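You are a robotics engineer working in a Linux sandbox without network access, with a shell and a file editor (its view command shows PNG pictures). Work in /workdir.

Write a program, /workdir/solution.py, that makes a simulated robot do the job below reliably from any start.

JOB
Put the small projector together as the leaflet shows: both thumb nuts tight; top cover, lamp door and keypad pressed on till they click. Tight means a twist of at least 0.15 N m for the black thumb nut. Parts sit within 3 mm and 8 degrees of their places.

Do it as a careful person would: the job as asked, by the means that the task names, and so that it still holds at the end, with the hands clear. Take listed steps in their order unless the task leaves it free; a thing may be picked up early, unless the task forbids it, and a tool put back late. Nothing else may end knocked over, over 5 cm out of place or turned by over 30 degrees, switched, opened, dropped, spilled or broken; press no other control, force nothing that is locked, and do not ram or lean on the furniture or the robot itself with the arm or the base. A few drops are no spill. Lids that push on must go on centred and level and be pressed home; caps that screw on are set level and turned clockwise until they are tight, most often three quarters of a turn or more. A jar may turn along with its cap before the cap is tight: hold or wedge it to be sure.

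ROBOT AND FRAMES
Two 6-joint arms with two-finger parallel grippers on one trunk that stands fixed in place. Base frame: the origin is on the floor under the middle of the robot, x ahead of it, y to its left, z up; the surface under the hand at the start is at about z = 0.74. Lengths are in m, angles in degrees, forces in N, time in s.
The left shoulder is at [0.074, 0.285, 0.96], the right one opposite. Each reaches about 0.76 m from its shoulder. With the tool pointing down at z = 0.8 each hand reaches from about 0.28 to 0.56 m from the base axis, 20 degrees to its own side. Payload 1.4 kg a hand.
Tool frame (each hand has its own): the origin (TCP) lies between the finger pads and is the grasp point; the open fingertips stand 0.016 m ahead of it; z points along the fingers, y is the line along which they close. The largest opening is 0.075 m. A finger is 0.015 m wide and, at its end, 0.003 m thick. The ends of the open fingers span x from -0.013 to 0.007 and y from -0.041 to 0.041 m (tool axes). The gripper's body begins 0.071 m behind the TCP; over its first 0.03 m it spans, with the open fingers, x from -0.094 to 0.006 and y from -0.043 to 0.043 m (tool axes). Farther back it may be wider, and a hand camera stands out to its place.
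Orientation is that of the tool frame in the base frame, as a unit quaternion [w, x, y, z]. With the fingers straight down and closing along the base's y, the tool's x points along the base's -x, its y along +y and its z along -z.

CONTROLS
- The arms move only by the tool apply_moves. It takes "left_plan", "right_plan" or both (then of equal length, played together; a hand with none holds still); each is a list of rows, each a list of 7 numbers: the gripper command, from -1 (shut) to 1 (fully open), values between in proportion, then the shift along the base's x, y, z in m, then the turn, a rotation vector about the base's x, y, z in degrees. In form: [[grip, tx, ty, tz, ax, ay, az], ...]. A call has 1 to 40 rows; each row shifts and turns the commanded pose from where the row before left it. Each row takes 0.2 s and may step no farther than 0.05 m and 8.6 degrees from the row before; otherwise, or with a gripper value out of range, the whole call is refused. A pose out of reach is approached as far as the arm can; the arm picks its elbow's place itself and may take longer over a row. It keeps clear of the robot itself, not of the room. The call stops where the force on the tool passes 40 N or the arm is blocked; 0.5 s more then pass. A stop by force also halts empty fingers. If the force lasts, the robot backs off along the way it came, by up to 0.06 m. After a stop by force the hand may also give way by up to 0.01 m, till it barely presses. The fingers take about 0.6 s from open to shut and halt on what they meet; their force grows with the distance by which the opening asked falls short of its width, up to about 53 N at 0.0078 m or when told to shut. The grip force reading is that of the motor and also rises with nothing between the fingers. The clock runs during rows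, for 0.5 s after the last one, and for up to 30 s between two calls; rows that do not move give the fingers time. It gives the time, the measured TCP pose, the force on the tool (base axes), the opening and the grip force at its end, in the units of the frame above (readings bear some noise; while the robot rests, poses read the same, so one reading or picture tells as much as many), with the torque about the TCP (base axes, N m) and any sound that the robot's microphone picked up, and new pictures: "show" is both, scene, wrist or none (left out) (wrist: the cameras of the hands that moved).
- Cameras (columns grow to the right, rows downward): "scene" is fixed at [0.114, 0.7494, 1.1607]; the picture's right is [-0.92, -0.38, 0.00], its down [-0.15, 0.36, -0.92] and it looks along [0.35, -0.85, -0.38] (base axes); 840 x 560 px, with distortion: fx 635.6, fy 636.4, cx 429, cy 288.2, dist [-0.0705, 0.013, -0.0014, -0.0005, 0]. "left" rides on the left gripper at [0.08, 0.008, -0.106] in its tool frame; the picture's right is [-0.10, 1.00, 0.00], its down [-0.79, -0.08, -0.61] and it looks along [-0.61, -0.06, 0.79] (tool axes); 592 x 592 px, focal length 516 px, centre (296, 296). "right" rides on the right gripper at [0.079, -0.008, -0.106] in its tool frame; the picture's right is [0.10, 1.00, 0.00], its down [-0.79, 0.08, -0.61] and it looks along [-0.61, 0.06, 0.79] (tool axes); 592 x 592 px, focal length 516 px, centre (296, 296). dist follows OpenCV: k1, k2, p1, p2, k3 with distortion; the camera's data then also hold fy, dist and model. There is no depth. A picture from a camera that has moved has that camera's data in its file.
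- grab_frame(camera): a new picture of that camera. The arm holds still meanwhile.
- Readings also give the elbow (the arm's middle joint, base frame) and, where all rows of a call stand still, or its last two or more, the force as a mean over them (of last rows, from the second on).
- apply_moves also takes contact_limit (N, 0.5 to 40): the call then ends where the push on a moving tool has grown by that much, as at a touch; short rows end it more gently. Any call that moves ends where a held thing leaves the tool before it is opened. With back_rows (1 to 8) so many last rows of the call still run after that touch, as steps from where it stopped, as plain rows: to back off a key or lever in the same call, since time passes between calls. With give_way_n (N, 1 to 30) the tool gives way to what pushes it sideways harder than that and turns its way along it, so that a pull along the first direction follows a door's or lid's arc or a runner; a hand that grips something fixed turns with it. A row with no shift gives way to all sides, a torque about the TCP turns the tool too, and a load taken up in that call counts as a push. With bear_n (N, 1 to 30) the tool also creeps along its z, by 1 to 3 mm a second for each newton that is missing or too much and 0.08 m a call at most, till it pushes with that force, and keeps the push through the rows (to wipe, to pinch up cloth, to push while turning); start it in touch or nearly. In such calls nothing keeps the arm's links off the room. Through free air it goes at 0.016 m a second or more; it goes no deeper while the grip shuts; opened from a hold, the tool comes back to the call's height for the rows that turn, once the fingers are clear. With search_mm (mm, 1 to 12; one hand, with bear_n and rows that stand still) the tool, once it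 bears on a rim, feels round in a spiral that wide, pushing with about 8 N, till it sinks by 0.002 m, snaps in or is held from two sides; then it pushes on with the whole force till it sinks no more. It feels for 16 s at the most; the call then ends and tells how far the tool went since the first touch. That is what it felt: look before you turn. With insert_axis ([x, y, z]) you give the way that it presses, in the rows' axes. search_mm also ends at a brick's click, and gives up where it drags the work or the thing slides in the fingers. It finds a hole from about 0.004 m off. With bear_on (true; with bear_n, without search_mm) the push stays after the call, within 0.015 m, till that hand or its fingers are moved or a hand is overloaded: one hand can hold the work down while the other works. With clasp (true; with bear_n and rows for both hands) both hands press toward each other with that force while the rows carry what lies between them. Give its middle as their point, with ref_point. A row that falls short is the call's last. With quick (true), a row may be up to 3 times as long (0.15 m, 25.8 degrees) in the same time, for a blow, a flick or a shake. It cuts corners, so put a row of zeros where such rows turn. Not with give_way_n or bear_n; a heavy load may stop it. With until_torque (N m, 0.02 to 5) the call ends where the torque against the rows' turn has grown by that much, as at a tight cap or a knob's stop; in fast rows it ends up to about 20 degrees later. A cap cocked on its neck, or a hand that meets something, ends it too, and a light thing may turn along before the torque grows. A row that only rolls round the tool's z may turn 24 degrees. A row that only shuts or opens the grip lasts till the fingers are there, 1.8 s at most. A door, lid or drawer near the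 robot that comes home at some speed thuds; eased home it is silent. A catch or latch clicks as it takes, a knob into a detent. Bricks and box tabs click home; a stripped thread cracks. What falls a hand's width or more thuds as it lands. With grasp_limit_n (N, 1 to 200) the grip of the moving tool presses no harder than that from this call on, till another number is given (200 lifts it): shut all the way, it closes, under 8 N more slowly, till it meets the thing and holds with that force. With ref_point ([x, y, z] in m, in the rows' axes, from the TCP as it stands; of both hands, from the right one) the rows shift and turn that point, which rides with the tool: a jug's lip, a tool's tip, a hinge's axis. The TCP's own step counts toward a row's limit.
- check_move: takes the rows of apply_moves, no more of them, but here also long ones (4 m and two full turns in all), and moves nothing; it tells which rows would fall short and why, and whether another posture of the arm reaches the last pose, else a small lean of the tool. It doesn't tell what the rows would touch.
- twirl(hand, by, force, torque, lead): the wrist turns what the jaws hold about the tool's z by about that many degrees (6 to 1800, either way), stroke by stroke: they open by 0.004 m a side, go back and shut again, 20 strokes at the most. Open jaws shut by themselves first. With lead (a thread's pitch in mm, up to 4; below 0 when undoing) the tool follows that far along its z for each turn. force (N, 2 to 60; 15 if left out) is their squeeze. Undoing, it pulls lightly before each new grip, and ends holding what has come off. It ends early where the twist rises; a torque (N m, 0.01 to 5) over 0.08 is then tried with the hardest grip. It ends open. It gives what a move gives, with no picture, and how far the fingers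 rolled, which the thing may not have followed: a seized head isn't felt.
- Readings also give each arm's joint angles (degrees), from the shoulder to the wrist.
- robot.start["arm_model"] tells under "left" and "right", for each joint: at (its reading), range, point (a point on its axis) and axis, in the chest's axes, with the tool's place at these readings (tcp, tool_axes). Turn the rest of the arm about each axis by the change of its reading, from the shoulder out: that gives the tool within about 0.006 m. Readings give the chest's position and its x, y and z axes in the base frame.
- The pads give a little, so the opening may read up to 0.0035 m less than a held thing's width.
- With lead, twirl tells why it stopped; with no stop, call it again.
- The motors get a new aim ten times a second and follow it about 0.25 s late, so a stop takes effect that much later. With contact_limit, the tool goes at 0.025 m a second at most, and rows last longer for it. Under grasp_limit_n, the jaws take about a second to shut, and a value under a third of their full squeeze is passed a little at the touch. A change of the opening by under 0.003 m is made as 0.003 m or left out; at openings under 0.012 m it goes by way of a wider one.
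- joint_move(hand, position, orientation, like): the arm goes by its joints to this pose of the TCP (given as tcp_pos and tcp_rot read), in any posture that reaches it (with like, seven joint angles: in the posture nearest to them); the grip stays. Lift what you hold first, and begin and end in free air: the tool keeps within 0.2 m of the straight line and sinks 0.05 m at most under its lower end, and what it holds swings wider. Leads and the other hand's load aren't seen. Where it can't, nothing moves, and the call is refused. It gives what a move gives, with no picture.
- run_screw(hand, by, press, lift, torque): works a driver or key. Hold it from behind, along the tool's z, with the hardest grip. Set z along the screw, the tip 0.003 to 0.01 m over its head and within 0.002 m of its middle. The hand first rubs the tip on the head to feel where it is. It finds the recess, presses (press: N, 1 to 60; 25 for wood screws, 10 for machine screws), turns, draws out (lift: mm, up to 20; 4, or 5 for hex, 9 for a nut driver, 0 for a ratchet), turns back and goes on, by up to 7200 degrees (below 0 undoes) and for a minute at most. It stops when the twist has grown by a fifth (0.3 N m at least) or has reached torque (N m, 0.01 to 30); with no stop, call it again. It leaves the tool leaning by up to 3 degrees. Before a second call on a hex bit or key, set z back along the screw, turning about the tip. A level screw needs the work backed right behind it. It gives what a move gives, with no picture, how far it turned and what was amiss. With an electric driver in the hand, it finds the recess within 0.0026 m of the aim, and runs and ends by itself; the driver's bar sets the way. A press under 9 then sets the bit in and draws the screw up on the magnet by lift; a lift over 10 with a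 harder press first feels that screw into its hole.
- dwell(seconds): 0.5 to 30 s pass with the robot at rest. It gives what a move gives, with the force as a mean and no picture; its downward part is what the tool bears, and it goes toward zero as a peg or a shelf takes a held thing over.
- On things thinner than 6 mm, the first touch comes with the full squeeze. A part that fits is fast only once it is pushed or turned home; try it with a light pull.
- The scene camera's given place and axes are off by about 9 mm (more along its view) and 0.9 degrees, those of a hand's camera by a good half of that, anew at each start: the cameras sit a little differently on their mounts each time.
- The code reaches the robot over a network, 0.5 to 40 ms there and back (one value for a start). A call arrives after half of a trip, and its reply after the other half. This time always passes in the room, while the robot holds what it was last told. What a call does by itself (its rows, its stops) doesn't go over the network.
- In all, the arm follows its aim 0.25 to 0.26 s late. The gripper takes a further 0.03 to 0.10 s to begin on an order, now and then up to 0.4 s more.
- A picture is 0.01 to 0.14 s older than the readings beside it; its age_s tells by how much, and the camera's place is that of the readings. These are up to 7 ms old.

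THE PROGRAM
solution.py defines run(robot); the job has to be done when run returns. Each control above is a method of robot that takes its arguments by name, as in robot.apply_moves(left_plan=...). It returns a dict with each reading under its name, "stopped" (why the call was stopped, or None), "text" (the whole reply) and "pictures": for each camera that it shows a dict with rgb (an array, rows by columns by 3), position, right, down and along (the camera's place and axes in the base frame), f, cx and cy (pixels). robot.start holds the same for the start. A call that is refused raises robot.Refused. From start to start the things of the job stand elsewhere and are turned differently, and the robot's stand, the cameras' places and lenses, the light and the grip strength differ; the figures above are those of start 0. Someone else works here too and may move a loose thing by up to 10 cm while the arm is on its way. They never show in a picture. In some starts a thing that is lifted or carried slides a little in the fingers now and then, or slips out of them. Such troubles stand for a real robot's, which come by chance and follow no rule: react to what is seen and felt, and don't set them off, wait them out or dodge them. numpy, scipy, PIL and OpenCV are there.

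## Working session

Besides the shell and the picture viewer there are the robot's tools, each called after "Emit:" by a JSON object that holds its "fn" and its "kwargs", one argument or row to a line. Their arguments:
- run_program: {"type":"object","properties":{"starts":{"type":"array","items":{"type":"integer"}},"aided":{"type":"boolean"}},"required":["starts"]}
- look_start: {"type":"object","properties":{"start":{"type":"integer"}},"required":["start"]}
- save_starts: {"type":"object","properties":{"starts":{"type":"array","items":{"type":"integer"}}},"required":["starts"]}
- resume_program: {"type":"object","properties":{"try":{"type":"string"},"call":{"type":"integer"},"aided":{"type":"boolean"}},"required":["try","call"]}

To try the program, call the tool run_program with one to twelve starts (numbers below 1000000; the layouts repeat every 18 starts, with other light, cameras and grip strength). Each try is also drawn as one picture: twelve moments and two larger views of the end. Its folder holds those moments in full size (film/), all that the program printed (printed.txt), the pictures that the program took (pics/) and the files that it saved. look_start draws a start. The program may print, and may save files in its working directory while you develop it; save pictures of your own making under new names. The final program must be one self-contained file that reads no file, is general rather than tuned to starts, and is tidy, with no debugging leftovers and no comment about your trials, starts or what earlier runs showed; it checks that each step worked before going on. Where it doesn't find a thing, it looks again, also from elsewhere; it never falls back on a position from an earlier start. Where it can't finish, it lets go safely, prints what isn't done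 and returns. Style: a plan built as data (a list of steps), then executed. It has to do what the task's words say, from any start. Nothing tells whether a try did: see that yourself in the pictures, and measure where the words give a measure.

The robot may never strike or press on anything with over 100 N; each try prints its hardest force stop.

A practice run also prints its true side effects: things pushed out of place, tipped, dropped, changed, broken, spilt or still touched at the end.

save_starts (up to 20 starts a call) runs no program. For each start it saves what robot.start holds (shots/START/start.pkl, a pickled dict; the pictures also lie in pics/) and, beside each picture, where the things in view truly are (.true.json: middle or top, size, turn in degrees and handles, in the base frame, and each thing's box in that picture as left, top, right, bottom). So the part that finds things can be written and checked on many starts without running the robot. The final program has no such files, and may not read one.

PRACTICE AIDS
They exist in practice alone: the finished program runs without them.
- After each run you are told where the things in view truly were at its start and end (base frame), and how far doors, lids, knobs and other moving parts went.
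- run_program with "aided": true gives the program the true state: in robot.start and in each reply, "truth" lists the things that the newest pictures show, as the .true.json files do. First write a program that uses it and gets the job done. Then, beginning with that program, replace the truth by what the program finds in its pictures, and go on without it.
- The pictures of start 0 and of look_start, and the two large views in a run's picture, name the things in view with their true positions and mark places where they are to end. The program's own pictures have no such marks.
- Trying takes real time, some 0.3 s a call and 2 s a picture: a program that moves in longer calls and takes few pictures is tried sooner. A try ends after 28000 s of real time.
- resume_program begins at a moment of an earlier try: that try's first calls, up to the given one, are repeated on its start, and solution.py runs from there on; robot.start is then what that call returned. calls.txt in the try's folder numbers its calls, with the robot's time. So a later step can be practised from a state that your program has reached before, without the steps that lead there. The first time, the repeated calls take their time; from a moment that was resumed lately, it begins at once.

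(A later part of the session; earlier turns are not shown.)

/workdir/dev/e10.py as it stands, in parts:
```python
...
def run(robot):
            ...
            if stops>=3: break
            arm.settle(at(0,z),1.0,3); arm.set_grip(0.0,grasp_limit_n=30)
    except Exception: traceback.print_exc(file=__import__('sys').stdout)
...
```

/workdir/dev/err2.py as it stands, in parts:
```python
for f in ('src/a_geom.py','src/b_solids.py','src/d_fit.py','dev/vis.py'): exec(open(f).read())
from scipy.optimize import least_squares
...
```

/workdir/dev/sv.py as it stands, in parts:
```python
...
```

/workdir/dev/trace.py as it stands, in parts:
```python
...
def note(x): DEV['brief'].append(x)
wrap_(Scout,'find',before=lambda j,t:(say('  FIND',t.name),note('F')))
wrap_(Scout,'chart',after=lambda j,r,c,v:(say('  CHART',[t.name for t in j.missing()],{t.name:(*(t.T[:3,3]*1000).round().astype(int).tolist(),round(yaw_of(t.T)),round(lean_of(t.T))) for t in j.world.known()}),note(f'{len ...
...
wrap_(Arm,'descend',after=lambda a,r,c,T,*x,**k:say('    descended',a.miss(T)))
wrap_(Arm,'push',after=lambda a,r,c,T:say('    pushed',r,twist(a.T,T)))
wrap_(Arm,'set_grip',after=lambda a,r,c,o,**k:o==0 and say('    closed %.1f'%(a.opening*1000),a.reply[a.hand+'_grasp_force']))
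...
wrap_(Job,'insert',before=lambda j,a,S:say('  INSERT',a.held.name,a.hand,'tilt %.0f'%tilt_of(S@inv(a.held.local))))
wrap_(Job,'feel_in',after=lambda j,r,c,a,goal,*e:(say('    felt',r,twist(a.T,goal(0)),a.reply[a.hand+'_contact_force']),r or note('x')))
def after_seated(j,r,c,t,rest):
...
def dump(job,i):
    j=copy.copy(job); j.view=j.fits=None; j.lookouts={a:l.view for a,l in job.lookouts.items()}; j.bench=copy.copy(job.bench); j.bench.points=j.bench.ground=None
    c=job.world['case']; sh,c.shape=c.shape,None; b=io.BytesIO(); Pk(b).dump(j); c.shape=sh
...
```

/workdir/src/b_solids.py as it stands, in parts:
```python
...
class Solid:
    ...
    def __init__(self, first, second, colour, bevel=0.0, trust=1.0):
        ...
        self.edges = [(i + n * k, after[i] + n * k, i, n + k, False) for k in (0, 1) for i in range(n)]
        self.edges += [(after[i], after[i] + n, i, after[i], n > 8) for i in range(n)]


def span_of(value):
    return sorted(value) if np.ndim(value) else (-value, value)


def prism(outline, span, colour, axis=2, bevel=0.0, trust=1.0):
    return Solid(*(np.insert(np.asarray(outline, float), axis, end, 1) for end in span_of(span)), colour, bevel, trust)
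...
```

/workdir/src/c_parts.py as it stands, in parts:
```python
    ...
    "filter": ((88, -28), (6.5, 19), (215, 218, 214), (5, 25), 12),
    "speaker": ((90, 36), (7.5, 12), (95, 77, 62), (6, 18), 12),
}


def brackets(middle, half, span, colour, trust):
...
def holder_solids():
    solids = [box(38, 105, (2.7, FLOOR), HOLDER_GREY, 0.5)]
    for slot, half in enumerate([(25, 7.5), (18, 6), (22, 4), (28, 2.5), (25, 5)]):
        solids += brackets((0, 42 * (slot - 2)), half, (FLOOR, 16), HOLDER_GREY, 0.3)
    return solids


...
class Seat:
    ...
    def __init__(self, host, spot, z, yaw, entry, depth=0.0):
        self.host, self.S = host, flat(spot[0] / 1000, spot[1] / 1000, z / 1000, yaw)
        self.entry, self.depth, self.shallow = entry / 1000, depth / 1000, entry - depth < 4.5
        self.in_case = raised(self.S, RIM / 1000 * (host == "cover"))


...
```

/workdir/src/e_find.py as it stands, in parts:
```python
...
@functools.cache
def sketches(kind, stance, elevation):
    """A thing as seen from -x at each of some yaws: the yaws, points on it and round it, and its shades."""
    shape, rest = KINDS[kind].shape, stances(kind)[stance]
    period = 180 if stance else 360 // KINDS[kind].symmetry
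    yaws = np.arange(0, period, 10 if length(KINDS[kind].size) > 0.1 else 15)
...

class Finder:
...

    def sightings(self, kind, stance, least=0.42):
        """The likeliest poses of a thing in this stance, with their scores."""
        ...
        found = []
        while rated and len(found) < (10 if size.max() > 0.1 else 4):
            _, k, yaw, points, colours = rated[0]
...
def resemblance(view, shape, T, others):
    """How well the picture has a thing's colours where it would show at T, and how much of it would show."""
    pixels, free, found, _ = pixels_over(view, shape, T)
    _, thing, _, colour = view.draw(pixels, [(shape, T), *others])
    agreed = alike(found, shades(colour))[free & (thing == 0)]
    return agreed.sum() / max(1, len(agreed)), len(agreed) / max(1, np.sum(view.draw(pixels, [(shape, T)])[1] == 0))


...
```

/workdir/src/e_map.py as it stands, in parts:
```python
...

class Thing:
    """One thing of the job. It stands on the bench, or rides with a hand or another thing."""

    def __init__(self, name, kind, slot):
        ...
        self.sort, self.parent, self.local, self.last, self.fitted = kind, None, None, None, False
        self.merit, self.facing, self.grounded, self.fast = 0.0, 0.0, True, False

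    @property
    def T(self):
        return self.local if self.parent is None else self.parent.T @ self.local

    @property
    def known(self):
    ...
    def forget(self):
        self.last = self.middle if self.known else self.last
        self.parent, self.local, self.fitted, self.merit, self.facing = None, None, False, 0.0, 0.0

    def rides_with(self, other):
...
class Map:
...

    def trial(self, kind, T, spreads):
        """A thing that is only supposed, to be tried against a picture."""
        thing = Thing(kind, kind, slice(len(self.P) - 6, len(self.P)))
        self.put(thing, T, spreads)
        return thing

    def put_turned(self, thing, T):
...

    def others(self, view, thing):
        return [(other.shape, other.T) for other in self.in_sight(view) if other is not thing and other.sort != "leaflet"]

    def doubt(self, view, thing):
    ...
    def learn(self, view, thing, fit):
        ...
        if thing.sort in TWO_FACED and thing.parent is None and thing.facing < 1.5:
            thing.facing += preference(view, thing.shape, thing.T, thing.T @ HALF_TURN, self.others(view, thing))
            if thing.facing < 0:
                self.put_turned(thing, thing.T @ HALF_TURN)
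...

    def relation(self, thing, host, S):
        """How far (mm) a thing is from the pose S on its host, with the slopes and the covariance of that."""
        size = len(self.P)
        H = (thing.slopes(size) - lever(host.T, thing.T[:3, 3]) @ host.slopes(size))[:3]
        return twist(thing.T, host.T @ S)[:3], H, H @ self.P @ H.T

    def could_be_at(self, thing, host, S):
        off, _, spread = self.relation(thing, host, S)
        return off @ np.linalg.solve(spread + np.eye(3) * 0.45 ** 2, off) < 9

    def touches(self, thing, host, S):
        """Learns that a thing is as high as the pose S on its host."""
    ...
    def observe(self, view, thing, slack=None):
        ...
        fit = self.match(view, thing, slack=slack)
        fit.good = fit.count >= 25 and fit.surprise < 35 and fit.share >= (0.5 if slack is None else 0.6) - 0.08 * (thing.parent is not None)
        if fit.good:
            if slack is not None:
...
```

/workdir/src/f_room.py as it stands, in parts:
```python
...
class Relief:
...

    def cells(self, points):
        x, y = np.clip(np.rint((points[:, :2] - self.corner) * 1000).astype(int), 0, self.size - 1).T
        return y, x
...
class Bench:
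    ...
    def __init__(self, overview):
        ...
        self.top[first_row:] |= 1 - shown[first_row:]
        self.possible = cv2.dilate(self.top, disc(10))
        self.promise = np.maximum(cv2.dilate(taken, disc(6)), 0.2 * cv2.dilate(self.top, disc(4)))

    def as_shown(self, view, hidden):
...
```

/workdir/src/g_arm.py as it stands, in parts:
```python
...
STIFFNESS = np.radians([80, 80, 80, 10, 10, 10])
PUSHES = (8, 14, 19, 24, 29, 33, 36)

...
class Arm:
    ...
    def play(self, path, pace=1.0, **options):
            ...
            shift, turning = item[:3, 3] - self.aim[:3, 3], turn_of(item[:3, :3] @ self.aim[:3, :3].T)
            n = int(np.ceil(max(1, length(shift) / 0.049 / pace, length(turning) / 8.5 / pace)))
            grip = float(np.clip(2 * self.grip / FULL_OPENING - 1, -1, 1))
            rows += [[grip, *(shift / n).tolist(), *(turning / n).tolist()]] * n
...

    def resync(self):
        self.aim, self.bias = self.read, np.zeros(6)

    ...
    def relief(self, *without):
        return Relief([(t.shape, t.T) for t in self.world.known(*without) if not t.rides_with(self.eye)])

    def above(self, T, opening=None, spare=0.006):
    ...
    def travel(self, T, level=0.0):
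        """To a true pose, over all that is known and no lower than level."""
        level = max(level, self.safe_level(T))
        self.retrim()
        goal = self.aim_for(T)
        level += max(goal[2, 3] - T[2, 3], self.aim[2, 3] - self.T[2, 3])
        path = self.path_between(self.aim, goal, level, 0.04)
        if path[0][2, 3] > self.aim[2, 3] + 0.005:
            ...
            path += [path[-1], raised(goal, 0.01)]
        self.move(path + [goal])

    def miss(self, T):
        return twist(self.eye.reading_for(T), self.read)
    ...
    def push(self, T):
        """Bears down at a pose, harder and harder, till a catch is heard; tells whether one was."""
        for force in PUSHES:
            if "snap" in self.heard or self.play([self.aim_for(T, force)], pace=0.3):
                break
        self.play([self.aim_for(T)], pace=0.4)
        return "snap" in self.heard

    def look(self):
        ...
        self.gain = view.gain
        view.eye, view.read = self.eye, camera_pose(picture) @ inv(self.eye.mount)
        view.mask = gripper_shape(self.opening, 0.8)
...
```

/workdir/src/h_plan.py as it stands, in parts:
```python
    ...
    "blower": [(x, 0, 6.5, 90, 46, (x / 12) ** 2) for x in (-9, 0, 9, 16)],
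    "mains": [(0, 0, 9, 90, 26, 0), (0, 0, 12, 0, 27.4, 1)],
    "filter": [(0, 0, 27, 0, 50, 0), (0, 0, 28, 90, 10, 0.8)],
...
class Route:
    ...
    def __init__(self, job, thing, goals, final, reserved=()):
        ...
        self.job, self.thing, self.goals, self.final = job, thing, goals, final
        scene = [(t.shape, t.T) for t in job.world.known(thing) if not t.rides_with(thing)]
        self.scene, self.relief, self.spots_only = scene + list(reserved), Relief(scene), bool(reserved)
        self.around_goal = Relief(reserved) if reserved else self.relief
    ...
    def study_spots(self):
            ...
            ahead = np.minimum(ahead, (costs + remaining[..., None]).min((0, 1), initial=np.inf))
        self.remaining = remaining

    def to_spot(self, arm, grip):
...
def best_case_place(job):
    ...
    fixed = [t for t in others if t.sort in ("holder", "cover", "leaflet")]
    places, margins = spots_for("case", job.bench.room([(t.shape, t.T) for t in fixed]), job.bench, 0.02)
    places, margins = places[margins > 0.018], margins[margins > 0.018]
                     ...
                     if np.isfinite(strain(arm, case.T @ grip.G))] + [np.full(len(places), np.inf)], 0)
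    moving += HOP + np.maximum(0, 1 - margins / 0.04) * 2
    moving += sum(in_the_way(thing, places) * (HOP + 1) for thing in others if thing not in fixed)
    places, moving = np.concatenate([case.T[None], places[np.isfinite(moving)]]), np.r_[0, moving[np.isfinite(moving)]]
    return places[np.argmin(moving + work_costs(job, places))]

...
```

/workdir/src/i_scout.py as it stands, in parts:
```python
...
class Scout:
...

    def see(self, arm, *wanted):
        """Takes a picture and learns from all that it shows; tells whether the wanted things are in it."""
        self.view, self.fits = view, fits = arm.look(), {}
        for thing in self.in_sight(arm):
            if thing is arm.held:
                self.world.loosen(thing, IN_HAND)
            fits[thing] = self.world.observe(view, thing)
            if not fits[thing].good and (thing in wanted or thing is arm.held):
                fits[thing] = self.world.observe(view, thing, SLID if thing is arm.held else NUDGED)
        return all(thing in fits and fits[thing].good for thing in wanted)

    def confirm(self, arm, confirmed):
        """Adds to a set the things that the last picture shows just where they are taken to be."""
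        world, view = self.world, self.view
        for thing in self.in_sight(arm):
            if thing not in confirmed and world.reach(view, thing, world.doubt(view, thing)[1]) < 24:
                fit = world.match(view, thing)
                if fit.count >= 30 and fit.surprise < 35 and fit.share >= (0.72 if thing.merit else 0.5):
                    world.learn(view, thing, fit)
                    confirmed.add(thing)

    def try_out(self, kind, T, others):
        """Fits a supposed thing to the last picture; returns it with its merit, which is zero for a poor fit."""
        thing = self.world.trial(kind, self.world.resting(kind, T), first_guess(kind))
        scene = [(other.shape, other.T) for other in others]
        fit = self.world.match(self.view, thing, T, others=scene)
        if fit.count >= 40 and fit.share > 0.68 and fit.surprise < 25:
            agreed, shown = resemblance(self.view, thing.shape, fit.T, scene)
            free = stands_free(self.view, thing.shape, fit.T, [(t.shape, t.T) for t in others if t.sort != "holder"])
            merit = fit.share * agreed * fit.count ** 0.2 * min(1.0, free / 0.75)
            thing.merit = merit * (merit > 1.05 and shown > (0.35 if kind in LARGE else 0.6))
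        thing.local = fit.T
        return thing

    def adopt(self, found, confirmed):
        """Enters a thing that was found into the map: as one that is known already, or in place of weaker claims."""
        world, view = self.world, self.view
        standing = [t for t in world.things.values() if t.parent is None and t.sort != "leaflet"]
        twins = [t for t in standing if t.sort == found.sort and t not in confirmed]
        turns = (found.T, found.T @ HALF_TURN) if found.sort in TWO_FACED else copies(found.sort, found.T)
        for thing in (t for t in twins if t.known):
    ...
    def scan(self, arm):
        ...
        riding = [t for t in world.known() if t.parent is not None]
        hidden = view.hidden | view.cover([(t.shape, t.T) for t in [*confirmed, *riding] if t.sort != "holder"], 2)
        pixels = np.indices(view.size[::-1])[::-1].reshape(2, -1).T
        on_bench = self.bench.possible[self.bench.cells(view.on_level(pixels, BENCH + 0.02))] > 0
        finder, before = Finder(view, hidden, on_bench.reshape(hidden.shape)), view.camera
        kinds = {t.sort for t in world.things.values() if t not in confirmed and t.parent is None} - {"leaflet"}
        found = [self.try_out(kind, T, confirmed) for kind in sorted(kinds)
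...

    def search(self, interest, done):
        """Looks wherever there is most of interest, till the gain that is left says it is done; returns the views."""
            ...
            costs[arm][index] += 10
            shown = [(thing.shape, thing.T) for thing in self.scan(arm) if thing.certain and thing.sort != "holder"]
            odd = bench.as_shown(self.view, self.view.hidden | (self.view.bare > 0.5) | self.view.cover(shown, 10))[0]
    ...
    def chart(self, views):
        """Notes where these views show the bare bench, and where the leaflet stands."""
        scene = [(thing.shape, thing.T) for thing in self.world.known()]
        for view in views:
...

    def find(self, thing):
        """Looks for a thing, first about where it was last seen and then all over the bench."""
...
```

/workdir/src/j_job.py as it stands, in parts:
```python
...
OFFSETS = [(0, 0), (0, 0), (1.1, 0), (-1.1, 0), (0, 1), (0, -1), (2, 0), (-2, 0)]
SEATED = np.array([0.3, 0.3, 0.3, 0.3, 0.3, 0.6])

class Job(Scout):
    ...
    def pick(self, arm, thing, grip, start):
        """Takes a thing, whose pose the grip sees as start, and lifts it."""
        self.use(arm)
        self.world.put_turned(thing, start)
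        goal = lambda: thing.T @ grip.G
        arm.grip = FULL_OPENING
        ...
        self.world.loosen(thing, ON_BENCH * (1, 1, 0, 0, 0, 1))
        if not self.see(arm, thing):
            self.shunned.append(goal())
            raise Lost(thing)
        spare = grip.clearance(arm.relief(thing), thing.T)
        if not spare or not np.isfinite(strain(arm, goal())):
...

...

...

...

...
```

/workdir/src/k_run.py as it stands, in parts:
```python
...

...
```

```bash
cd /workdir && cp -r src /tmp/src_021 && python - <<'P'
import re
def sub(f,a,b,n=1):
    s=open('src/'+f).read(); assert s.count(a)>=1,(f,a); assert n==0 or s.count(a)==n,(f,a,s.count(a)); open('src/'+f,'w').write(s.replace(a,b))
# ---- solids
sub('b_solids.py','''n > 8) for i in range(n)]
''','''n > 8) for i in range(n)]

    def moved(self, T):
        other = copy.copy(self)
        other.corners, other.normals = carry(T, self.corners), self.normals @ T[:3, :3].T
        other.offsets = (other.corners @ other.normals.T).max(0)
        return other
''')
# ---- parts
sub('c_parts.py','''    "speaker": ((90, 36), (7.5, 12), (95, 77, 62), (6, 18), 12),
}
''','''    "speaker": ((90, 36), (7.5, 12), (95, 77, 62), (6, 18), 12),
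}
SLOTS = {"fan": -84, "speaker": -42, "wheel": 0, "ballast": 42, "filter": 84}
''')
sub('c_parts.py','''    for slot, half in enumerate([(25, 7.5), (18, 6), (22, 4), (28, 2.5), (25, 5)]):
        solids += brackets((0, 42 * (slot - 2)), half, (FLOOR, 16), HOLDER_GREY, 0.3)
''','''    for name, y in SLOTS.items():
        solids += brackets((0, y), sorted(BAYS[name][3], reverse=True), (FLOOR, 16), HOLDER_GREY, 0.3)
''')
sub('c_parts.py','''        self.entry, self.depth, self.shallow = entry / 1000, depth / 1000, entry - depth < 4.5
''','''        self.entry, self.depth, self.shallow = entry / 1000, depth / 1000, entry - depth < 4.5 or host == "cover"
''')
# ---- map
sub('e_map.py','''        self.merit, self.facing, self.grounded, self.fast = 0.0, 0.0, True, False
''','''        self.merit, self.facing, self.grounded, self.fast = 0.0, 0.0, True, False
        self.looks, self.hops, self.searches = self.shape, 0, 0
''')
sub('e_map.py','''        self.last = self.middle if self.known else self.last
        self.parent, self.local, self.fitted, self.merit, self.facing = None, None, False, 0.0, 0.0
''','''        if self.known:
            self.last, self.searches = self.middle, 0
        self.parent, self.local, self.fitted, self.fast, self.merit, self.facing = None, None, False, False, 0.0, 0.0
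''')
sub('e_map.py','''    def trial(self, kind, T, spreads):
        """A thing that is only supposed, to be tried against a picture."""
        thing = Thing(kind, kind, slice(len(self.P) - 6, len(self.P)))
        self.put(thing, T, spreads)
        return thing
''','''    def trial(self, model, T, spreads):
        """A thing that is only supposed, and looks like the model, to be tried against a picture."""
        thing = Thing(model.name, model.sort, slice(len(self.P) - 6, len(self.P)))
        thing.shape = thing.looks = model.looks
        self.put(thing, T, spreads)
        return thing

    def whole(self, thing):
        """The solids of a thing and of all that rides on it."""
        riders = [t for t in self.things.values() if t.parent is thing]
        return thing.shape.solids + [solid.moved(t.local) for t in riders for solid in self.whole(t)]
''')
sub('e_map.py','''    def others(self, view, thing):
        return [(other.shape, other.T) for other in self.in_sight(view) if other is not thing and other.sort != "leaflet"]
''','''    def others(self, view, thing):
        return scene_of(other for other in self.in_sight(view) if other is not thing)
''')
sub('e_map.py','''            thing.facing += preference(view, thing.shape, thing.T, thing.T @ HALF_TURN, self.others(view, thing))
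''','''            others = scene_of(t for t in self.in_sight(view) if t is not thing and not t.rides_with(thing))
            thing.facing += preference(view, thing.looks, thing.T, thing.T @ HALF_TURN, others)
''')
sub('e_map.py','''class Thing:
''','''def scene_of(things):
    return [(thing.shape, thing.T) for thing in things]


class Thing:
''')
sub('e_map.py','''    def could_be_at(self, thing, host, S):
        off, _, spread = self.relation(thing, host, S)
        return off @ np.linalg.solve(spread + np.eye(3) * 0.45 ** 2, off) < 9

''','')
sub('e_map.py','''    def relation(self, thing, host, S):
        """How far (mm) a thing is from the pose S on its host, with the slopes and the covariance of that."""
        size = len(self.P)
        H = (thing.slopes(size) - lever(host.T, thing.T[:3, 3]) @ host.slopes(size))[:3]
        return twist(thing.T, host.T @ S)[:3], H, H @ self.P @ H.T

    def touches(self, thing, host, S):
        """Learns that a thing is as high as the pose S on its host."""
        off, H, _ = self.relation(thing, host, S)
        self.measure(H[2:], off[2:], [0.3])
''','''    def touches(self, thing, host, S, within):
        """Learns that a thing is as high as the pose S on its host, if it was taken to be within so many mm of that."""
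        H = thing.slopes(len(self.P)) - lever(host.T, thing.T[:3, 3]) @ host.slopes(len(self.P))
        off = twist(thing.T, host.T @ S)
        if abs(off[2]) < within:
            self.measure(H[2:3], off[2:3], [0.4])
''')
sub('e_map.py','''        fit.good = fit.count >= 25 and fit.surprise < 35 and fit.share >= (0.5 if slack is None else 0.6) - 0.08 * (thing.parent is not None)
''','''        due = (0.5 if slack is None else 0.6) - 0.08 * (thing.parent is not None)
        fit.good = fit.count >= 25 and fit.surprise < 35 and fit.share >= due - 0.15
        if fit.good and fit.share < due:
            fit.good = resemblance(view, thing.shape, fit.T, self.others(view, thing))[0] > 0.5
''')
open('src/e_map.py','a').write('''
    def has_gone(self, view, thing, fit):
        """Whether a picture shows bare bench where a loose thing should stand."""
        if thing.parent is not None or thing.sort == "leaflet" or fit.count < 60 or fit.share > 0.45:
            return False
        place = view.cover([(thing.shape, thing.T)]) & ~view.hidden & ~view.cover(self.others(view, thing), 3)
        return np.sum(view.bare[place] > 0.5) > 100 + place.sum() * (0.2 if thing.sort in LARGE else 0.5)
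''')
# ---- finder
sub('e_find.py','def sketches(kind, stance, elevation):','def sketches(kind, shape, stance, elevation):')
sub('e_find.py','    shape, rest = KINDS[kind].shape, stances(kind)[stance]\n','    rest = stances(kind)[stance]\n')
sub('e_find.py','def sightings(self, kind, stance, least=0.42):','def sightings(self, kind, shape, stance, least=0.42):')
sub('e_find.py','sketches(kind, stance, elevation)\n            rough','sketches(kind, shape, stance, elevation)\n            rough')
sub('e_find.py','(10 if size.max() > 0.1 else 4)','(10 if size.max() > 0.1 else 5)')
sub('e_find.py','''    """How well the picture has a thing's colours where it would show at T, and how much of it would show."""
    pixels, free, found, _ = pixels_over(view, shape, T)
    _, thing, _, colour = view.draw(pixels, [(shape, T), *others])
    agreed = alike(found, shades(colour))[free & (thing == 0)]
    return agreed.sum() / max(1, len(agreed)), len(agreed) / max(1, np.sum(view.draw(pixels, [(shape, T)])[1] == 0))
''','''    """How well the picture has a thing's colours at T, how well those of the scene without it, and how much would show."""
    pixels, free, found, _ = pixels_over(view, shape, T)
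    _, thing, _, colour = view.draw(pixels, [(shape, T), *others])
    shown = free & (thing == 0)
    agreed = [alike(found, shades(due))[shown].sum() / max(1, shown.sum()) for due in (colour, view.draw(pixels, others)[3])]
    return *agreed, shown.sum() / max(1, np.sum(view.draw(pixels, [(shape, T)])[1] == 0))
''')
# ---- room
sub('f_room.py','''        self.possible = cv2.dilate(self.top, disc(10))
''','''        self.possible = cv2.dilate(self.top, disc(10))
        self.possible[0] = 0
''')
sub('f_room.py','''    def cells(self, points):
        index =''','''    def is_free(self, spot, views, scene):
        """Whether the views show nothing but the scene on these cells; notes what else they show."""
        odd = np.zeros(self.SIZE, np.uint8)
        for view in views:
            shown, bare = self.as_shown(view, view.hidden | view.cover(scene, 10))
            odd |= cv2.morphologyEx(shown - bare, cv2.MORPH_OPEN, disc(1)) & spot
        if odd.sum() > 10:
            self.votes[0] += 50 * cv2.dilate(odd, disc(4))
        return odd.sum() <= 10

    def cells(self, points):
        index =''')
# ---- arm
sub('g_arm.py','''            n = int(np.ceil(max(1, length(shift) / 0.049 / pace, length(turning) / 8.5 / pace)))
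''','''            bending = np.abs(joints_of(self.side, item) - joints_of(self.side, self.aim))[1:4].max()
            n = int(np.ceil(max(1, max(length(shift) / 0.049, length(turning) / 8.5) / pace, bending / 9)))
''')
sub('g_arm.py','''    def resync(self):
''','''    def rest(self):
        """Waits till the arm stands still."""
        for _ in range(4):
            before = self.read
            self.play([self.grip])
            if gap_between(before, self.read)[0] < 0.001:
                break

    def resync(self):
''')
sub('g_arm.py','''        return Relief([(t.shape, t.T) for t in self.world.known(*without) if not t.rides_with(self.eye)])
''','''        return Relief(scene_of(t for t in self.world.known(*without) if not t.rides_with(self.eye)))
''')
sub('g_arm.py','''        level = max(level, self.safe_level(T))
''','''        level = max(level, self.safe_level(T), (BENCH + 0.08) * (self.held is None))
''')
sub('g_arm.py','path = self.path_between(self.aim, goal, level, 0.04)','path = self.path_between(self.aim, goal, level, 0.04 if self.held is None else 0.027)')
sub('g_arm.py','''        self.move(path + [goal])
''','''        self.move(path + [goal])
        self.rest()
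''')
sub('g_arm.py','''        """Bears down at a pose, harder and harder, till a catch is heard; tells whether one was."""
        for force in PUSHES:
            if "snap" in self.heard or self.play([self.aim_for(T, force)], pace=0.3):
                break
        self.play([self.aim_for(T)], pace=0.4)
        return "snap" in self.heard
''','''        """Bears down firmly at a pose, and harder still till a catch is heard."""
        for force in PUSHES:
            if self.play([self.aim_for(T, force)], pace=0.3) or self.clicked and force >= FIRM_PUSH:
                break
        self.play([self.aim_for(T)], pace=0.4)

    @property
    def clicked(self):
        """Whether a catch was heard to take, and not to let go since."""
        return self.heard.rfind("snap") > self.heard.rfind("pop")
''')
sub('g_arm.py','PUSHES = (8, 14, 19, 24, 29, 33, 36)','PUSHES, FIRM_PUSH = (8, 14, 19, 24, 29, 33, 36), 24')
sub('g_arm.py','view.eye, view.read = self.eye, camera_pose(picture) @ inv(self.eye.mount)','view.eye, view.read = self.eye, self.read')
# ---- plan
sub('h_plan.py','''(0, 0, 12, 0, 27.4, 1)],''','''(0, 0, 12, 0, 27.4, 1), (0, 0, 16.5, 0, 27.4, 2.5), (0, -9, 14, 0, 21.6, 3)],''')
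sub('h_plan.py','''        scene = [(t.shape, t.T) for t in job.world.known(thing) if not t.rides_with(thing)]
''','''        scene = scene_of(t for t in job.world.known(thing) if not t.rides_with(thing))
''')
sub('h_plan.py','        self.remaining = remaining\n','        self.remaining = remaining + 1.5 * self.thing.hops\n')
sub('h_plan.py','job.bench.room([(t.shape, t.T) for t in fixed])','job.bench.room(scene_of(fixed))')
sub('h_plan.py','    moving += HOP + np.maximum(0, 1 - margins / 0.04) * 2\n','    moving += HOP * (1 + case.hops) + np.maximum(0, 1 - margins / 0.04) * 2\n')
sub('k_run.py','ATTEMPTS = 14','ATTEMPTS = 20')
sub('k_run.py','''            print(f"Could not {step.words}: {why}.")
            print("Not done:", "; ".join(step.words for step in PLAN[index:]))
''','''            print(f"Could not {step.words}: {why}. Neither this nor the {len(PLAN) - index - 1} steps after it are done.")
''')
# ---- scout
s=open('src/i_scout.py').read()
a=s.index('    def see(self, arm'); b=s.index('    def adopt(')
s=s[:a]+'''    def see(self, arm, *wanted):
        """Takes a picture and learns from all that it shows; tells whether the wanted things are in it.

        Where something is amiss it looks a second time, and then forgets the things that have gone."""
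        world = self.world
        for _ in range(2):
            self.view, seen, gone = view, _, _ = arm.look(), set(), []
            for thing in self.in_sight(arm):
                if thing is arm.held:
                    world.loosen(thing, IN_HAND)
                fit = world.observe(view, thing)
                if not fit.good and (thing in wanted or thing is arm.held or world.has_gone(view, thing, fit)):
                    fit = world.observe(view, thing, SLID if thing is arm.held else NUDGED)
                if fit.good:
                    seen.add(thing)
                elif world.has_gone(view, thing, fit):
                    gone.append(thing)
            if seen.issuperset(wanted) and not gone:
                break
            arm.rest()
        for thing in gone:
            thing.forget()
        return seen.issuperset(wanted)

    def confirm(self, arm, confirmed):
        """Adds to a set the things that the last picture shows just where they are taken to be."""
        world, view = self.world, self.view
        for thing in self.in_sight(arm):
            if thing not in confirmed and thing.known and world.reach(view, thing, world.doubt(view, thing)[1]) < 24:
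                fit = world.match(view, thing)
                if fit.count >= 30 and fit.surprise < 35 and fit.share >= (0.72 if thing.merit else 0.5):
                    world.learn(view, thing, fit)
                    confirmed.add(thing)
                elif world.has_gone(view, thing, fit):
                    thing.forget()

    def try_out(self, model, T, others):
        """Fits a supposed thing to the last picture; returns it with its merit, which is zero for a poor fit."""
        thing = self.world.trial(model, self.world.resting(model.sort, T), first_guess(model.sort))
        fit = self.world.match(self.view, thing, T, others=scene_of(others))
        if fit.count >= 40 and fit.share > 0.68 and fit.surprise < 25:
            agreed, without, shown = resemblance(self.view, thing.shape, fit.T, scene_of(others))
            free = stands_free(self.view, thing.shape, fit.T, scene_of(t for t in others if t.sort != "holder"))
            merit = fit.share * agreed * fit.count ** 0.2 * min(1.0, free / 0.75)
            thing.merit = merit * (merit > 1.05 and agreed > without + 0.1 and shown > (0.35 if thing.sort in LARGE else 0.6))
        thing.local = fit.T
        return thing

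    def candidates(self, finder, model):
        """Poses at which the picture may show a thing: where it has its looks, and in its slot of the holder."""
        holder = self.world["holder"]
        poses = [T for stance in range(len(stances(model.sort))) for _, T in finder.sightings(model.sort, model.looks, stance)]
        if model.sort in SLOTS and holder in self.world.in_sight(self.view):
            poses += [holder.T @ flat(0, way * SLOTS[model.sort] / 1000, FLOOR / 1000) for way in BOTH]
        return poses

'''+s[b:]
a=s.index('        kinds = {t.sort'); b=s.index('    def search(')
s=s[:a]+'''        models = {t.sort: t for t in world.things.values() if t not in confirmed and t.parent is None and t.sort != "leaflet"}
        for large in (True, False):
            found = [self.try_out(model, view.camera @ inv(before) @ T, confirmed) for model in models.values()
                     if (model.sort in LARGE) == large for T in self.candidates(finder, model)]
            for thing in sorted((thing for thing in found if thing.merit), key=lambda thing: -thing.merit):
                thing = self.try_out(thing, thing.T, confirmed)
                if thing.merit:
                    self.adopt(thing, confirmed)
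        self.confirm(arm, confirmed)
        return confirmed

    def missing(self):
        return [t for t in self.world.things.values() if t.parent is None and not t.certain and t.sort != "leaflet"]

'''+s[b:]
s=s.replace('''        finder, before = Finder(view, hidden, on_bench.reshape(hidden.shape)), view.camera
''','''        finder = Finder(view, hidden, on_bench.reshape(hidden.shape))
''').replace('''            found = [self.try_out(model, view.camera @ inv(before) @ T, confirmed) for model in models.values()
                     if (model.sort in LARGE) == large for T in self.candidates(finder, model)]
''','''            before = view.camera
            found = [self.try_out(model, T, confirmed) for model in models.values()
                     if (model.sort in LARGE) == large for T in self.candidates(finder, model)]
''').replace('self.try_out(thing, thing.T, confirmed)','self.try_out(thing, view.camera @ inv(before) @ thing.T, confirmed)')
s=s.replace('view.cover([(t.shape, t.T) for t in [*confirmed, *riding] if t.sort != "holder"], 2)','view.cover(scene_of(t for t in [*confirmed, *riding] if t.sort != "holder"), 2)')
s=s.replace('shown = [(thing.shape, thing.T) for thing in self.scan(arm) if thing.certain and thing.sort != "holder"]','shown = scene_of(thing for thing in self.scan(arm) if thing.certain and thing.sort != "holder")')
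s=s.replace('scene = [(thing.shape, thing.T) for thing in self.world.known()]','scene = scene_of(self.world.known())')
a=s.index('    def find(self')
s=s[:a]+'''    def find(self, wanted):
        """Looks for a thing and for any other that has gone: first about where they were, and then all over the bench."""
        case = self.world["case"]
        if not case.known:
            case.looks = Shape(self.world.whole(case))
        for thing in sorted(self.missing(), key=lambda thing: thing is wanted):
            while not thing.certain and thing.searches < (3 if thing is wanted and not thing.known else 1):
                thing.searches += 1
                near = np.zeros(self.bench.SIZE) if thing.last is None else np.sum((self.bench.points - thing.last[:2]) ** 2, -1)
                self.search(np.exp(-near / 0.09 ** 2) + 0.02, lambda gain: thing.certain)
        if not wanted.known:
            raise Impossible(f"the {wanted.kind.title} is nowhere to be seen")

    def check_spot(self, thing, T, views=None):
        """Makes sure that the bench is bare where a thing is to stand, in these views or in new ones."""
        spot = self.bench.covered([(thing.shape, T)])
        views = views or self.search(spot, lambda gain: gain < 2)
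        if not self.bench.is_free(spot, views, scene_of(self.world.known())):
            raise Trouble(f"something is in the way of the {thing.kind.title}")
'''
open('src/i_scout.py','w').write(s)
P
cat > /tmp/p2.py <<'P'
def sub(f,a,b,n=1):
    s=open('/workdir/src/'+f).read(); assert s.count(a)>=1,(f,a); assert n==0 or s.count(a)==n,(f,a,s.count(a)); open('/workdir/src/'+f,'w').write(s.replace(a,b))
def between(f,a,b,new):
    s=open('/workdir/src/'+f).read(); i=s.index(a); j=s.index(b,i); open('/workdir/src/'+f,'w').write(s[:i]+new+s[j:])
P
cp /tmp/p2.py dev/ed.py
```

```text
(no output)
```

```bash
cd /workdir && python - <<'P'
exec(open('dev/ed.py').read())
sub('e_map.py','''    def T(self):
        return self.local if''','''    def T(self):
        if self.local is None:
            raise Lost(self)
        return self.local if''')
between('i_scout.py','    def find(self','    def check_spot','''    def find(self, wanted):
        """Looks for a thing and for any other that has gone: first about where they were, and then all over the bench."""
        for _ in range(8):
            due = [thing for thing in self.missing() if thing.searches < (3 if thing is wanted and not thing.known else 1)]
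            if not due:
                break
            thing = min(due, key=lambda thing: thing is wanted)
            thing.searches += 1
            if thing.sort == "case":
                thing.looks = Shape(self.world.whole(thing))
            near = np.zeros(self.bench.SIZE) if thing.last is None else np.sum((self.bench.points - thing.last[:2]) ** 2, -1)
            self.search(np.exp(-near / 0.09 ** 2) + 0.02, lambda gain: thing.certain)
        if not wanted.known:
            raise Impossible(f"the {wanted.kind.title} is nowhere to be seen")

''')
J='j_job.py'
sub(J,'''        self.see(arm)
        arm.settle(goal(0.012), 3.0, 3)
        arm.descend(goal(-0.0005), 0.1)
        at = thing.T
''','''        self.see(arm)
        self.check_spot(thing, T, [self.view])
        arm.settle(goal(0.012), 3.0, 3)
        arm.descend(goal(-0.0005), 0.1)
        if arm.miss(goal(0))[2] < -6:
            self.bench.block(self.bench.covered([(thing.shape, T)]))
            raise Trouble(f"the {thing.kind.title} does not come down to the bench")
        at, thing.hops = thing.T, thing.hops + 1
''')
sub('f_room.py','''            self.votes[0] += 50 * cv2.dilate(odd, disc(4))
        return odd.sum() <= 10
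''','''            self.block(cv2.dilate(odd, disc(4)))
        return odd.sum() <= 10

    def block(self, cells):
        self.votes[0] += 50 * cells
''')
sub(J,'self.bench.room([(t.shape, t.T) for t in self.world.known(thing)])','self.bench.room(scene_of(self.world.known(thing)))')
between(J,'    def stir(','    def peek(','''    def lower(self, arm, at):
        """Lets the held part down till it bears lightly on whatever is under it."""
        seat = SEATS[arm.held.name]
        arm.move([arm.aim_for(at(seat.entry)), arm.aim_for(at(max(seat.depth, seat.entry - 0.005)), 3)], pace=0.08)

    def lift_off(self, arm, at):
        arm.go(raised(arm.T, 0.007 + max(0.0, (at(SEATS[arm.held.name].entry) - arm.T)[2, 3])), pace=0.1)
        self.check_hold(arm)
        self.see(arm)

    def feel_rim(self, arm, goal, S):
        """Sets the held part on the rim beside its place; returns the height that the arm reads there."""
        thing, seat = arm.held, SEATS[arm.held.name]
        beside = lambda height: goal(height) @ flat(0, 0.0045, 0)
        arm.settle(beside(seat.entry + 0.005), 1.0, 2)
        self.lower(arm, beside)
        level = arm.read[2, 3]
        self.world.touches(thing, self.world[seat.host], raised(S, seat.entry - 0.0007), 4.5)
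        self.lift_off(arm, goal)
        return level

    def stir(self, arm, T, radius):
        """Bears lightly on a rim and moves in a widening spiral, so that what is held can drop in."""
        turns = np.arange(1, 25) / 8
        path = [shifted(T, rz(360 * t)[:, 0] * radius * (1 + t) / 4) for t in turns] + [T]
        arm.move([arm.aim_for(P, 2.5) for P in path] + [arm.aim_for(T, 3)], pace=0.2)

    def feel_in(self, arm, goal, S, rim):
        """Lowers the held part past the rim that guides it, which is felt or only seen; if it stays on it, learns from that."""
        thing, world = arm.held, self.world
        seat, host = SEATS[thing.name], world[SEATS[thing.name].host]

        def is_in():
            sunk = (goal(seat.entry) - arm.T)[2, 3] > 0.0032 if rim is None else rim - arm.read[2, 3] > 0.0016
            return sunk and length((goal(0) - arm.T)[:2, 3]) < 0.0045

        self.lower(arm, goal)
        if not is_in():
            self.stir(arm, goal(max(seat.depth, seat.entry - 0.005)), 0.006)
        if is_in() or thing.sort == "cover":
            return True
        world.flex(arm.eye)
        world.loosen(world["case"], ON_BENCH * (1, 1, 0, 0, 0, 0.5))
        self.see(arm, thing, host)
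        world.touches(thing, host, raised(S, seat.entry), 2.5)
        return False

''')
between(J,'        for offset in OFFSETS:','        if thing.sort == "nut":\n            G','''        rim = self.feel_rim(arm, goal, S) if seat.shallow else None
        arm.heard = ""
        for offset in OFFSETS:
            aside = lambda height: goal(height) @ flat(*np.r_[offset, 0] / 1000)
            arm.settle(aside(seat.entry + 0.004), 0.35, 7)
            if self.feel_in(arm, aside, S, rim):
                break
            self.lift_off(arm, goal)
        else:
            raise Trouble(f"the {thing.kind.title} does not go in")
        if not seat.shallow and thing.sort != "cover":
            arm.move([arm.aim_for(aside(seat.depth), 3)], pace=0.1)
''')
between(J,'        rest = raised(S, seat.depth * seat.shallow)','    def stroke(','''        rest, catches = raised(S, seat.depth * seat.shallow), thing.sort in CLICKING
        if not self.let_go(arm, host.T @ rest, LET_GO * (1 + (thing.sort == "cover")), host):
            raise Lost(thing)
        thing.fitted, thing.fast = self.is_seated(thing, rest), catches and arm.clicked
        if thing.fitted and not catches:
            world.put(thing, host.T @ rest, SEATED, host)
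            world["case"].facing = 2.0
            world["case"].shape = Shape(case_solids(min(12, sum(t.fitted for t in world.known()))))

''')
sub(J,'SEATED = np.array','CLICKING = ("cover", "keypad", "door")\nSEATED = np.array')
sub(J,'grasp_limit_n=21','grasp_limit_n=30')
sub(J,'grasp_limit_n=36','grasp_limit_n=38')
sub(J,'''the cover need only be near enough for its posts to guide it."""
        middle, leeway = flat(*thing.kind.middle), 2 if thing.sort == "cover" else 1
''','''one that is yet to be pressed home need only be near it."""
        middle, leeway = flat(*thing.kind.middle), 2 if thing.sort == "cover" else 1.5 if thing.sort in CLICKING else 1
''')
between(J,'        if not thing.certain:\n            self.find(thing)\n        arm = self.holding','        self.use(arm)\n        self.check_hold','''        self.find(thing)
        arm = self.holding(thing)
        if arm is None:
            route = Route(self, thing, goals(), final, reserved)
            arm, grip, start, _ = route.first_grip(self.shunned)
            if arm is None:
                raise Trouble(f"no grip reaches the {thing.kind.title}")
            T = route.destination(arm, grip)[0]
            if thing.sort in LARGE and T is not None and T[2, 3] < BENCH + 0.001:
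                self.check_spot(thing, T)
            self.pick(arm, thing, grip, start)
''')
between(J,'        if not case.certain:\n            self.find(case)\n','        if self.case_goal is None','        self.find(case)\n')
sub(J,'''        if not self.world["case"].known:
            self.find(self.world["case"])
''','''        self.find(self.world["case"])
''')
between(J,'        """Presses a part home','        grips = [upright','''        """Presses a part home with the shut fingertips; tells whether it has clicked."""
        thing, seat = self.world[name], SEATS[name]
        if not (thing.fitted and thing.known or self.fit(name)):
            return False
''')
sub(J,'''        self.see(arm, thing)
        arm.grip = 0.0
''','''        if not self.see(arm, thing):
            raise Lost(self.world["case"])
        arm.grip = 0.0
''')
sub(J,'''        arm.heard = ""
        thing.fitted = thing.fast = arm.push(thing.T @ G)
        self.withdraw(arm)
''','''        arm.heard = "snap" * thing.fast
        arm.push(thing.T @ G)
        self.withdraw(arm)
        thing.fitted = thing.fast = arm.clicked
''')
P
sed -n '/def place_case/,/def press/p' src/j_job.py; grep -n "def put_turned" -A3 src/e_map.py
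```

```text
    def place_case(self):
        """One move toward a place of the case where the hands can work in it; tells whether it is there."""
        case = self.world["case"]
        self.find(case)
        if self.case_goal is None:
            self.case_goal = best_case_place(self)
            if gap_between(self.case_goal, case.T)[0] < 1e-6:
                return True
        T = self.case_goal
        for thing in self.world.known(case):
            if thing.name in SEATS and thing.sort != "cover" and (self.holding(thing) or in_the_way(thing, T, 0.015)):
                self.hop(thing, lambda: copies(thing.sort, T @ SEATS[thing.name].in_case),
                         lambda arm, tools: seat_cost(arm, thing.sort, tools), seated_scene(T, thing.name))
                return False
        arm, goal = self.hop(case, lambda: T[None], bench_cost)
        if goal is not None:
            self.case_goal = None
            self.set_down(arm, goal)
        return False

    def fit(self, name):
        """One move of a part toward its place; tells whether it is there."""
        thing, seat = self.world[name], SEATS[name]
        host = self.world[seat.host]
        self.find(self.world["case"])
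        arm, goal = self.hop(thing, lambda: copies(thing.sort, host.T @ seat.S),
                             lambda arm, tools: seat_cost(arm, thing.sort, tools))
        if goal is not None:
            self.insert(arm, min(copies(thing.sort, seat.S), key=lambda S: gap_between(host.T @ S, goal)[1]))
        return thing.fitted

    def press(self, name):
161:    def put_turned(self, thing, T):
162-        """Gives a thing another of the poses in which it looks the same."""
163-        thing.local = thing.local @ inv(thing.T) @ T
164-
```

```bash
cd /workdir && python - <<'P'
exec(open('dev/ed.py').read())
J='j_job.py'
sub(J,'''        arm, goal = self.hop(case, lambda: T[None], bench_cost)
        if goal is not None:
            self.case_goal = None
            self.set_down(arm, goal)
''','''        self.case_goal = None
        arm, goal = self.hop(case, lambda: T[None], bench_cost)
        if goal is None:
            self.case_goal = T
        else:
            self.set_down(arm, goal)
''')
sub('h_plan.py','''    places, moving = np.concatenate([case.T[None], places[np.isfinite(moving)]]), np.r_[0, moving[np.isfinite(moving)]]
''','''    places, moving = places[np.isfinite(moving)], moving[np.isfinite(moving)]
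    if case.parent is None:
        places, moving = np.concatenate([case.T[None], places]), np.r_[0, moving]
''')
sub(J,'''        thing.fitted, thing.fast = self.is_seated(thing, rest), catches and arm.clicked
''','''        thing.fast = catches and arm.clicked
        thing.fitted = thing.fast or self.is_seated(thing, rest)
''')
sub(J,'''        self.world.put_turned(thing, start)
''','''        self.world.put_turned(thing, min(copies(thing.sort, thing.T), key=lambda T: gap_between(T, start)[1]))
''')
sub(J,'''            raise Lost(self.world["case"])
        arm.grip = 0.0''','''            raise Lost(thing if self.see(arm, thing.parent) else self.world["case"])
        arm.grip = 0.0''')
s=open('dev/trace.py').read()
import re
s=re.sub(r"wrap_\(Map,'could_be_at'.*\n","wrap_(Map,'touches',before=lambda w,t,h,S,x:say('    touches',twist(t.T,h.T@S)))\nwrap_(Thing,'forget',before=lambda t:t.known and DEV['step'] and (say('  FORGET',t.name),note('g')))\nwrap_(Job,'feel_rim',after=lambda j,r,c,*a:say('    rim %.1f'%(r*1000)))\nwrap_(Bench,'block',before=lambda b,c:(say('  BLOCK',c.sum()),note('B')))\n",s)
s=s.replace("say('    pushed',r,","say('    pushed',a.clicked,")
s=s.replace("twist(a.T,goal(0)),a.reply[a.hand+'_contact_force'])","twist(a.T,goal(0)),a.reply[a.hand+'_contact_force'],'z %.1f'%(a.read[2,3]*1000))")
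s=s.replace("wrap_(Scout,'find',before=lambda j,t:(say('  FIND',t.name),note('F')))","wrap_(Scout,'find',before=lambda j,t:j.missing() and (say('  FIND',t.name,[m.name for m in j.missing()]),note('F')))")
s=s.replace("j.view=j.fits=None","j.view=None")
open('dev/trace.py','w').write(s)
P
./mk.sh dev/trace.py; (python dev/rep.py 21.0 21.2 21.5 21.10 > /tmp/r1.txt 2>&1 &  python dev/det3.py 1 3 6 8 9 13 14 16 > /tmp/r2.txt 2>&1; wait); cat /tmp/r1.txt /tmp/r2.txt
```

```text
21.0 views 32 complete at None 136s ['wheel'] [('filter', [270, -274, 748], 0)]
21.2 views 11 complete at 8 40s [] []
21.5 views 21 complete at 5 76s [] []
21.10 views 14 complete at 10 67s [] []
1 cpu 58 missing ['cover', 'fan', 'filter'] shift [6. 3.] 0.7 facing [0.07, 0.0, 0.41] | holder [-2.  1. -0.] y180 lean0
3 cpu 55 missing [] shift [10.  3.] 0.1 facing [0.55, 0.46, 1.21] | cover [0. 3. 0.] y-0 lean0; ballast [-1. -3.  0.] y0 lean0; mains [ 2. -2. -0.] y-0 lean0; video [ 0.  3. -0.] y-0 lean0
6 cpu 47 missing [] shift [11.  4.] 0.1 facing [1.56, 1.61, 1.63] | fan [ 21. -13.   9.] y-70 lean90
8 cpu 46 missing ['fan'] shift [ 2. -9.] -1.5 facing [0.0, 1.87, 1.38] | fan [ 0. -1.  0.] y180 lean0; ballast [ 2. -3. -0.] y-1 lean0; mains [ 1. -3.  0.] y-0 lean0
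9 cpu 53 missing ['wheel', 'fan', 'filter'] shift [-8. -0.] -0.4 facing [0.0, 1.76, 0.99] | ballast [-2.  0.  3.] y1 lean8
13 cpu 51 missing [] shift [-2.  1.] 0.2 facing [0.53, 0.88, 1.07] | blower [ 0. -3.  0.] y0 lean0
14 cpu 45 missing ['fan', 'lamp'] shift [-2. 11.] 0.8 facing [0.21, 0.67, 0.89] | 
16 cpu 41 missing [] shift [12. -1.] -0.6 facing [1.63, 0.61, 0.63] | speaker [-1. -2.  0.] y0 lean0
```

```bash
cd /workdir && cat dev/all.py; mv src /tmp/src_new && cp -r /tmp/src_021 src && (python dev/det3.py 1 14 > /tmp/r1.txt 2>&1 &  python dev/det3.py 9 8 > /tmp/r2.txt 2>&1; wait); rm -r src; mv /tmp/src_new src; cat /tmp/r1.txt /tmp/r2.txt; python dev/rep.py 21.0 -v | cut -c1-200
```

```text
import glob
for f in sorted(glob.glob('/workdir/src/*.py'))+['/workdir/dev/vis.py']: exec(compile(open(f).read(),f,'exec'))
def quat_R(q): return Rotation.from_quat([q[1],q[2],q[3],q[0]]).as_matrix()
1 cpu 54 missing ['cover', 'fan', 'filter'] shift [6. 4.] 0.6 facing [0.07, 0.0, 0.41] | 
14 cpu 50 missing ['fan', 'lamp'] shift [-2. 11.] 0.9 facing [0.22, 0.66, 0.89] | 
9 cpu 54 missing ['wheel', 'fan', 'filter'] shift [-7. -1.] -0.3 facing [0.0, 1.75, 0.98] | fan [-0.  0.  0.] y-180 lean0; ballast [-2.  1.  3.] y1 lean8
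8 cpu 46 missing ['fan'] shift [  0. -16.] -2.5 facing [0.0, 1.89, 1.02] | fan [ 0. -0.  0.] y180 lean0; ballast [ 1. -2. -0.] y-1 lean0; mains [ 1. -3.  0.] y-0 lean0
0 optics:1.9 spacer 1:1.8 mains:1.6 blower:2.6 lamp:2.1 speaker:1.7 | ['case', 'cover', 'holder', 'wheel']
1 keypad:1.7 case:2.2 spacer 2:1.7 nut 1:1.5 video:2.2 speaker:1.7 nut 2:1.4 | ['cover', 'holder', 'wheel', 'fan']
2 spacer 1:1.8 | ['cover', 'holder', 'wheel', 'fan']
3 nut 2:1.4 case:2.2 cover:2.8 video:2.2 | ['holder', 'wheel', 'fan', 'ballast']
4 fan:1.8 blower:2.6 lamp:2.1 | ['holder', 'wheel', 'fan', 'ballast']
5 optics:1.9 fan:1.8 mains:1.6 blower:2.6 lamp:2.1 | ['holder', 'wheel', 'ballast', 'filter']
6 nut 1:1.5 spacer 1:1.8 | ['holder', 'wheel', 'ballast', 'filter']
7 video:2.2 nut 2:1.4 cover:2.8 door:2.5 | ['holder', 'wheel', 'ballast', 'filter']
8 optics:1.9 cover:2.8 keypad:1.7 case:2.2 spacer 2:1.7 nut 1:1.5 video:2.2 speaker:1.7 | ['holder', 'wheel', 'ballast', 'filter']
9 fan:1.8 | ['holder', 'wheel', 'ballast', 'filter']
10 spacer 1:1.8 | ['holder', 'wheel', 'ballast', 'filter']
11 cover:2.8 case:2.2 spacer 2:1.7 nut 1:1.5 video:2.2 | ['holder', 'wheel', 'ballast', 'filter']
12 optics:1.9 ballast:1.2 filter:1.9 mains:1.6 lamp:2.1 holder:2.3 | ['wheel']
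13 nut 2:1.4 cover:2.8 door:2.5 | ['wheel']
14 nut 1:1.5 cover:2.8 | ['wheel']
15 fan:1.8 | ['wheel']
16 holder:2.3 lamp:2.1 | ['wheel']
17 optics:1.9 ballast:1.2 keypad:1.7 case:2.2 filter:1.9 spacer 2:1.7 holder:2.3 | ['wheel']
18  | ['wheel']
19  | ['wheel']
20  | ['wheel']
21  | ['wheel']
22  | ['wheel']
23 door:2.5 | ['wheel']
24 nut 1:1.9 case:2.2 spacer 1:1.9 | ['wheel']
25  | ['wheel']
26 blower:2.6 fan:1.8 | ['wheel']
27 case:2.2 spacer 1:1.9 blower:2.6 speaker:1.7 | ['wheel']
28 fan:1.8 | ['wheel']
29 blower:2.6 | ['wheel']
30 optics:1.9 holder:2.3 mains:1.6 lamp:2.1 | ['wheel']
31 fan:1.8 lamp:2.1 | ['wheel']
21.0 views 32 complete at None 108s ['wheel'] [('filter', [270, -274, 748], 0)]
```

```bash
cd /workdir && python dev/show.py 21.0 12r 17r 16r -z=0.9 -c=3 -box='(0,0,592,592)' && cat > /tmp/t.py <<'P'
import sys; sys.argv=['x']
exec(open('/workdir/dev/rep.py').read())
j,L=scout_for('21.0')
_t=Scout.try_out
def t(self,model,T,others):
    r=_t(self,model,T,others)
    if model.sort=='wheel' and DBG:
        thing = self.world.trial(model, self.world.resting(model.sort, T), first_guess(model.sort))
        fit = self.world.match(self.view, thing, T, others=scene_of(others))
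        print(' ',(T[:3,3]*1000).round(),round(lean_of(T)),'n',fit.count,'sh %.2f sur %.0f'%(fit.share,fit.surprise),np.round(resemblance(self.view, thing.shape, fit.T, scene_of(others)),2),'%.2f'%stands_free(self.view, thing.shape, fit.T, scene_of(t for t in others if t.sort != "holder")),r.merit)
    return r
Scout.try_out=t
for i in (0,4,5,8,12,16,17,30):
    DBG=i>=12; print(i); j.scan(feed(j,L[i]))
P
python /tmp/t.py
```

```text
0
4
5
8
12
  [ 162. -341.  740.] 0 n 337 sh 0.13 sur 0 [0.36 0.08 1.  ] 0.16 0.0
  [ 159. -288.  740.] 0 n 155 sh 0.13 sur 1 [0.52 0.03 0.96] 0.04 0.0
  [ 266. -360.  748.] 0 n 243 sh 0.93 sur 0 [0.29 0.1  0.99] 1.00 0.0
  [ 266. -360.  748.] 0 n 243 sh 0.93 sur 0 [0.29 0.1  0.99] 1.00 0.0
16
  [ 266. -360.  748.] 0 n 0 sh 0.00 sur 0 [0. 0. 0.] 1.00 0.0
  [ 266. -360.  748.] 0 n 0 sh 0.00 sur 0 [0. 0. 0.] 1.00 0.0
17
  [ 176. -159.  740.] 0 n 305 sh 0.22 sur 0 [0.35 0.02 1.  ] 0.40 0.0
  [ 167. -160.  740.] 0 n 60 sh 0.62 sur 2 [0.54 0.04 0.47] 0.35 0.0
  [166. -83. 740.] 0 n 166 sh 0.48 sur 0 [0.44 0.02 1.  ] 0.40 0.0
  [ 178. -177.  740.] 0 n 298 sh 0.23 sur 0 [0.36 0.04 0.94] 0.49 0.0
  [ 265. -360.  748.] 0 n 0 sh 0.00 sur 0 [0.16 0.17 0.04] 0.99 0.0
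  [ 265. -360.  748.] 0 n 0 sh 0.00 sur 0 [0.16 0.17 0.04] 0.99 0.0
30
  [ 265. -359.  748.] 0 n 280 sh 0.96 sur 0 [0.34 0.08 0.98] 1.00 0.0
  [ 265. -359.  748.] 0 n 280 sh 0.96 sur 0 [0.34 0.08 0.98] 1.00 0.0
```

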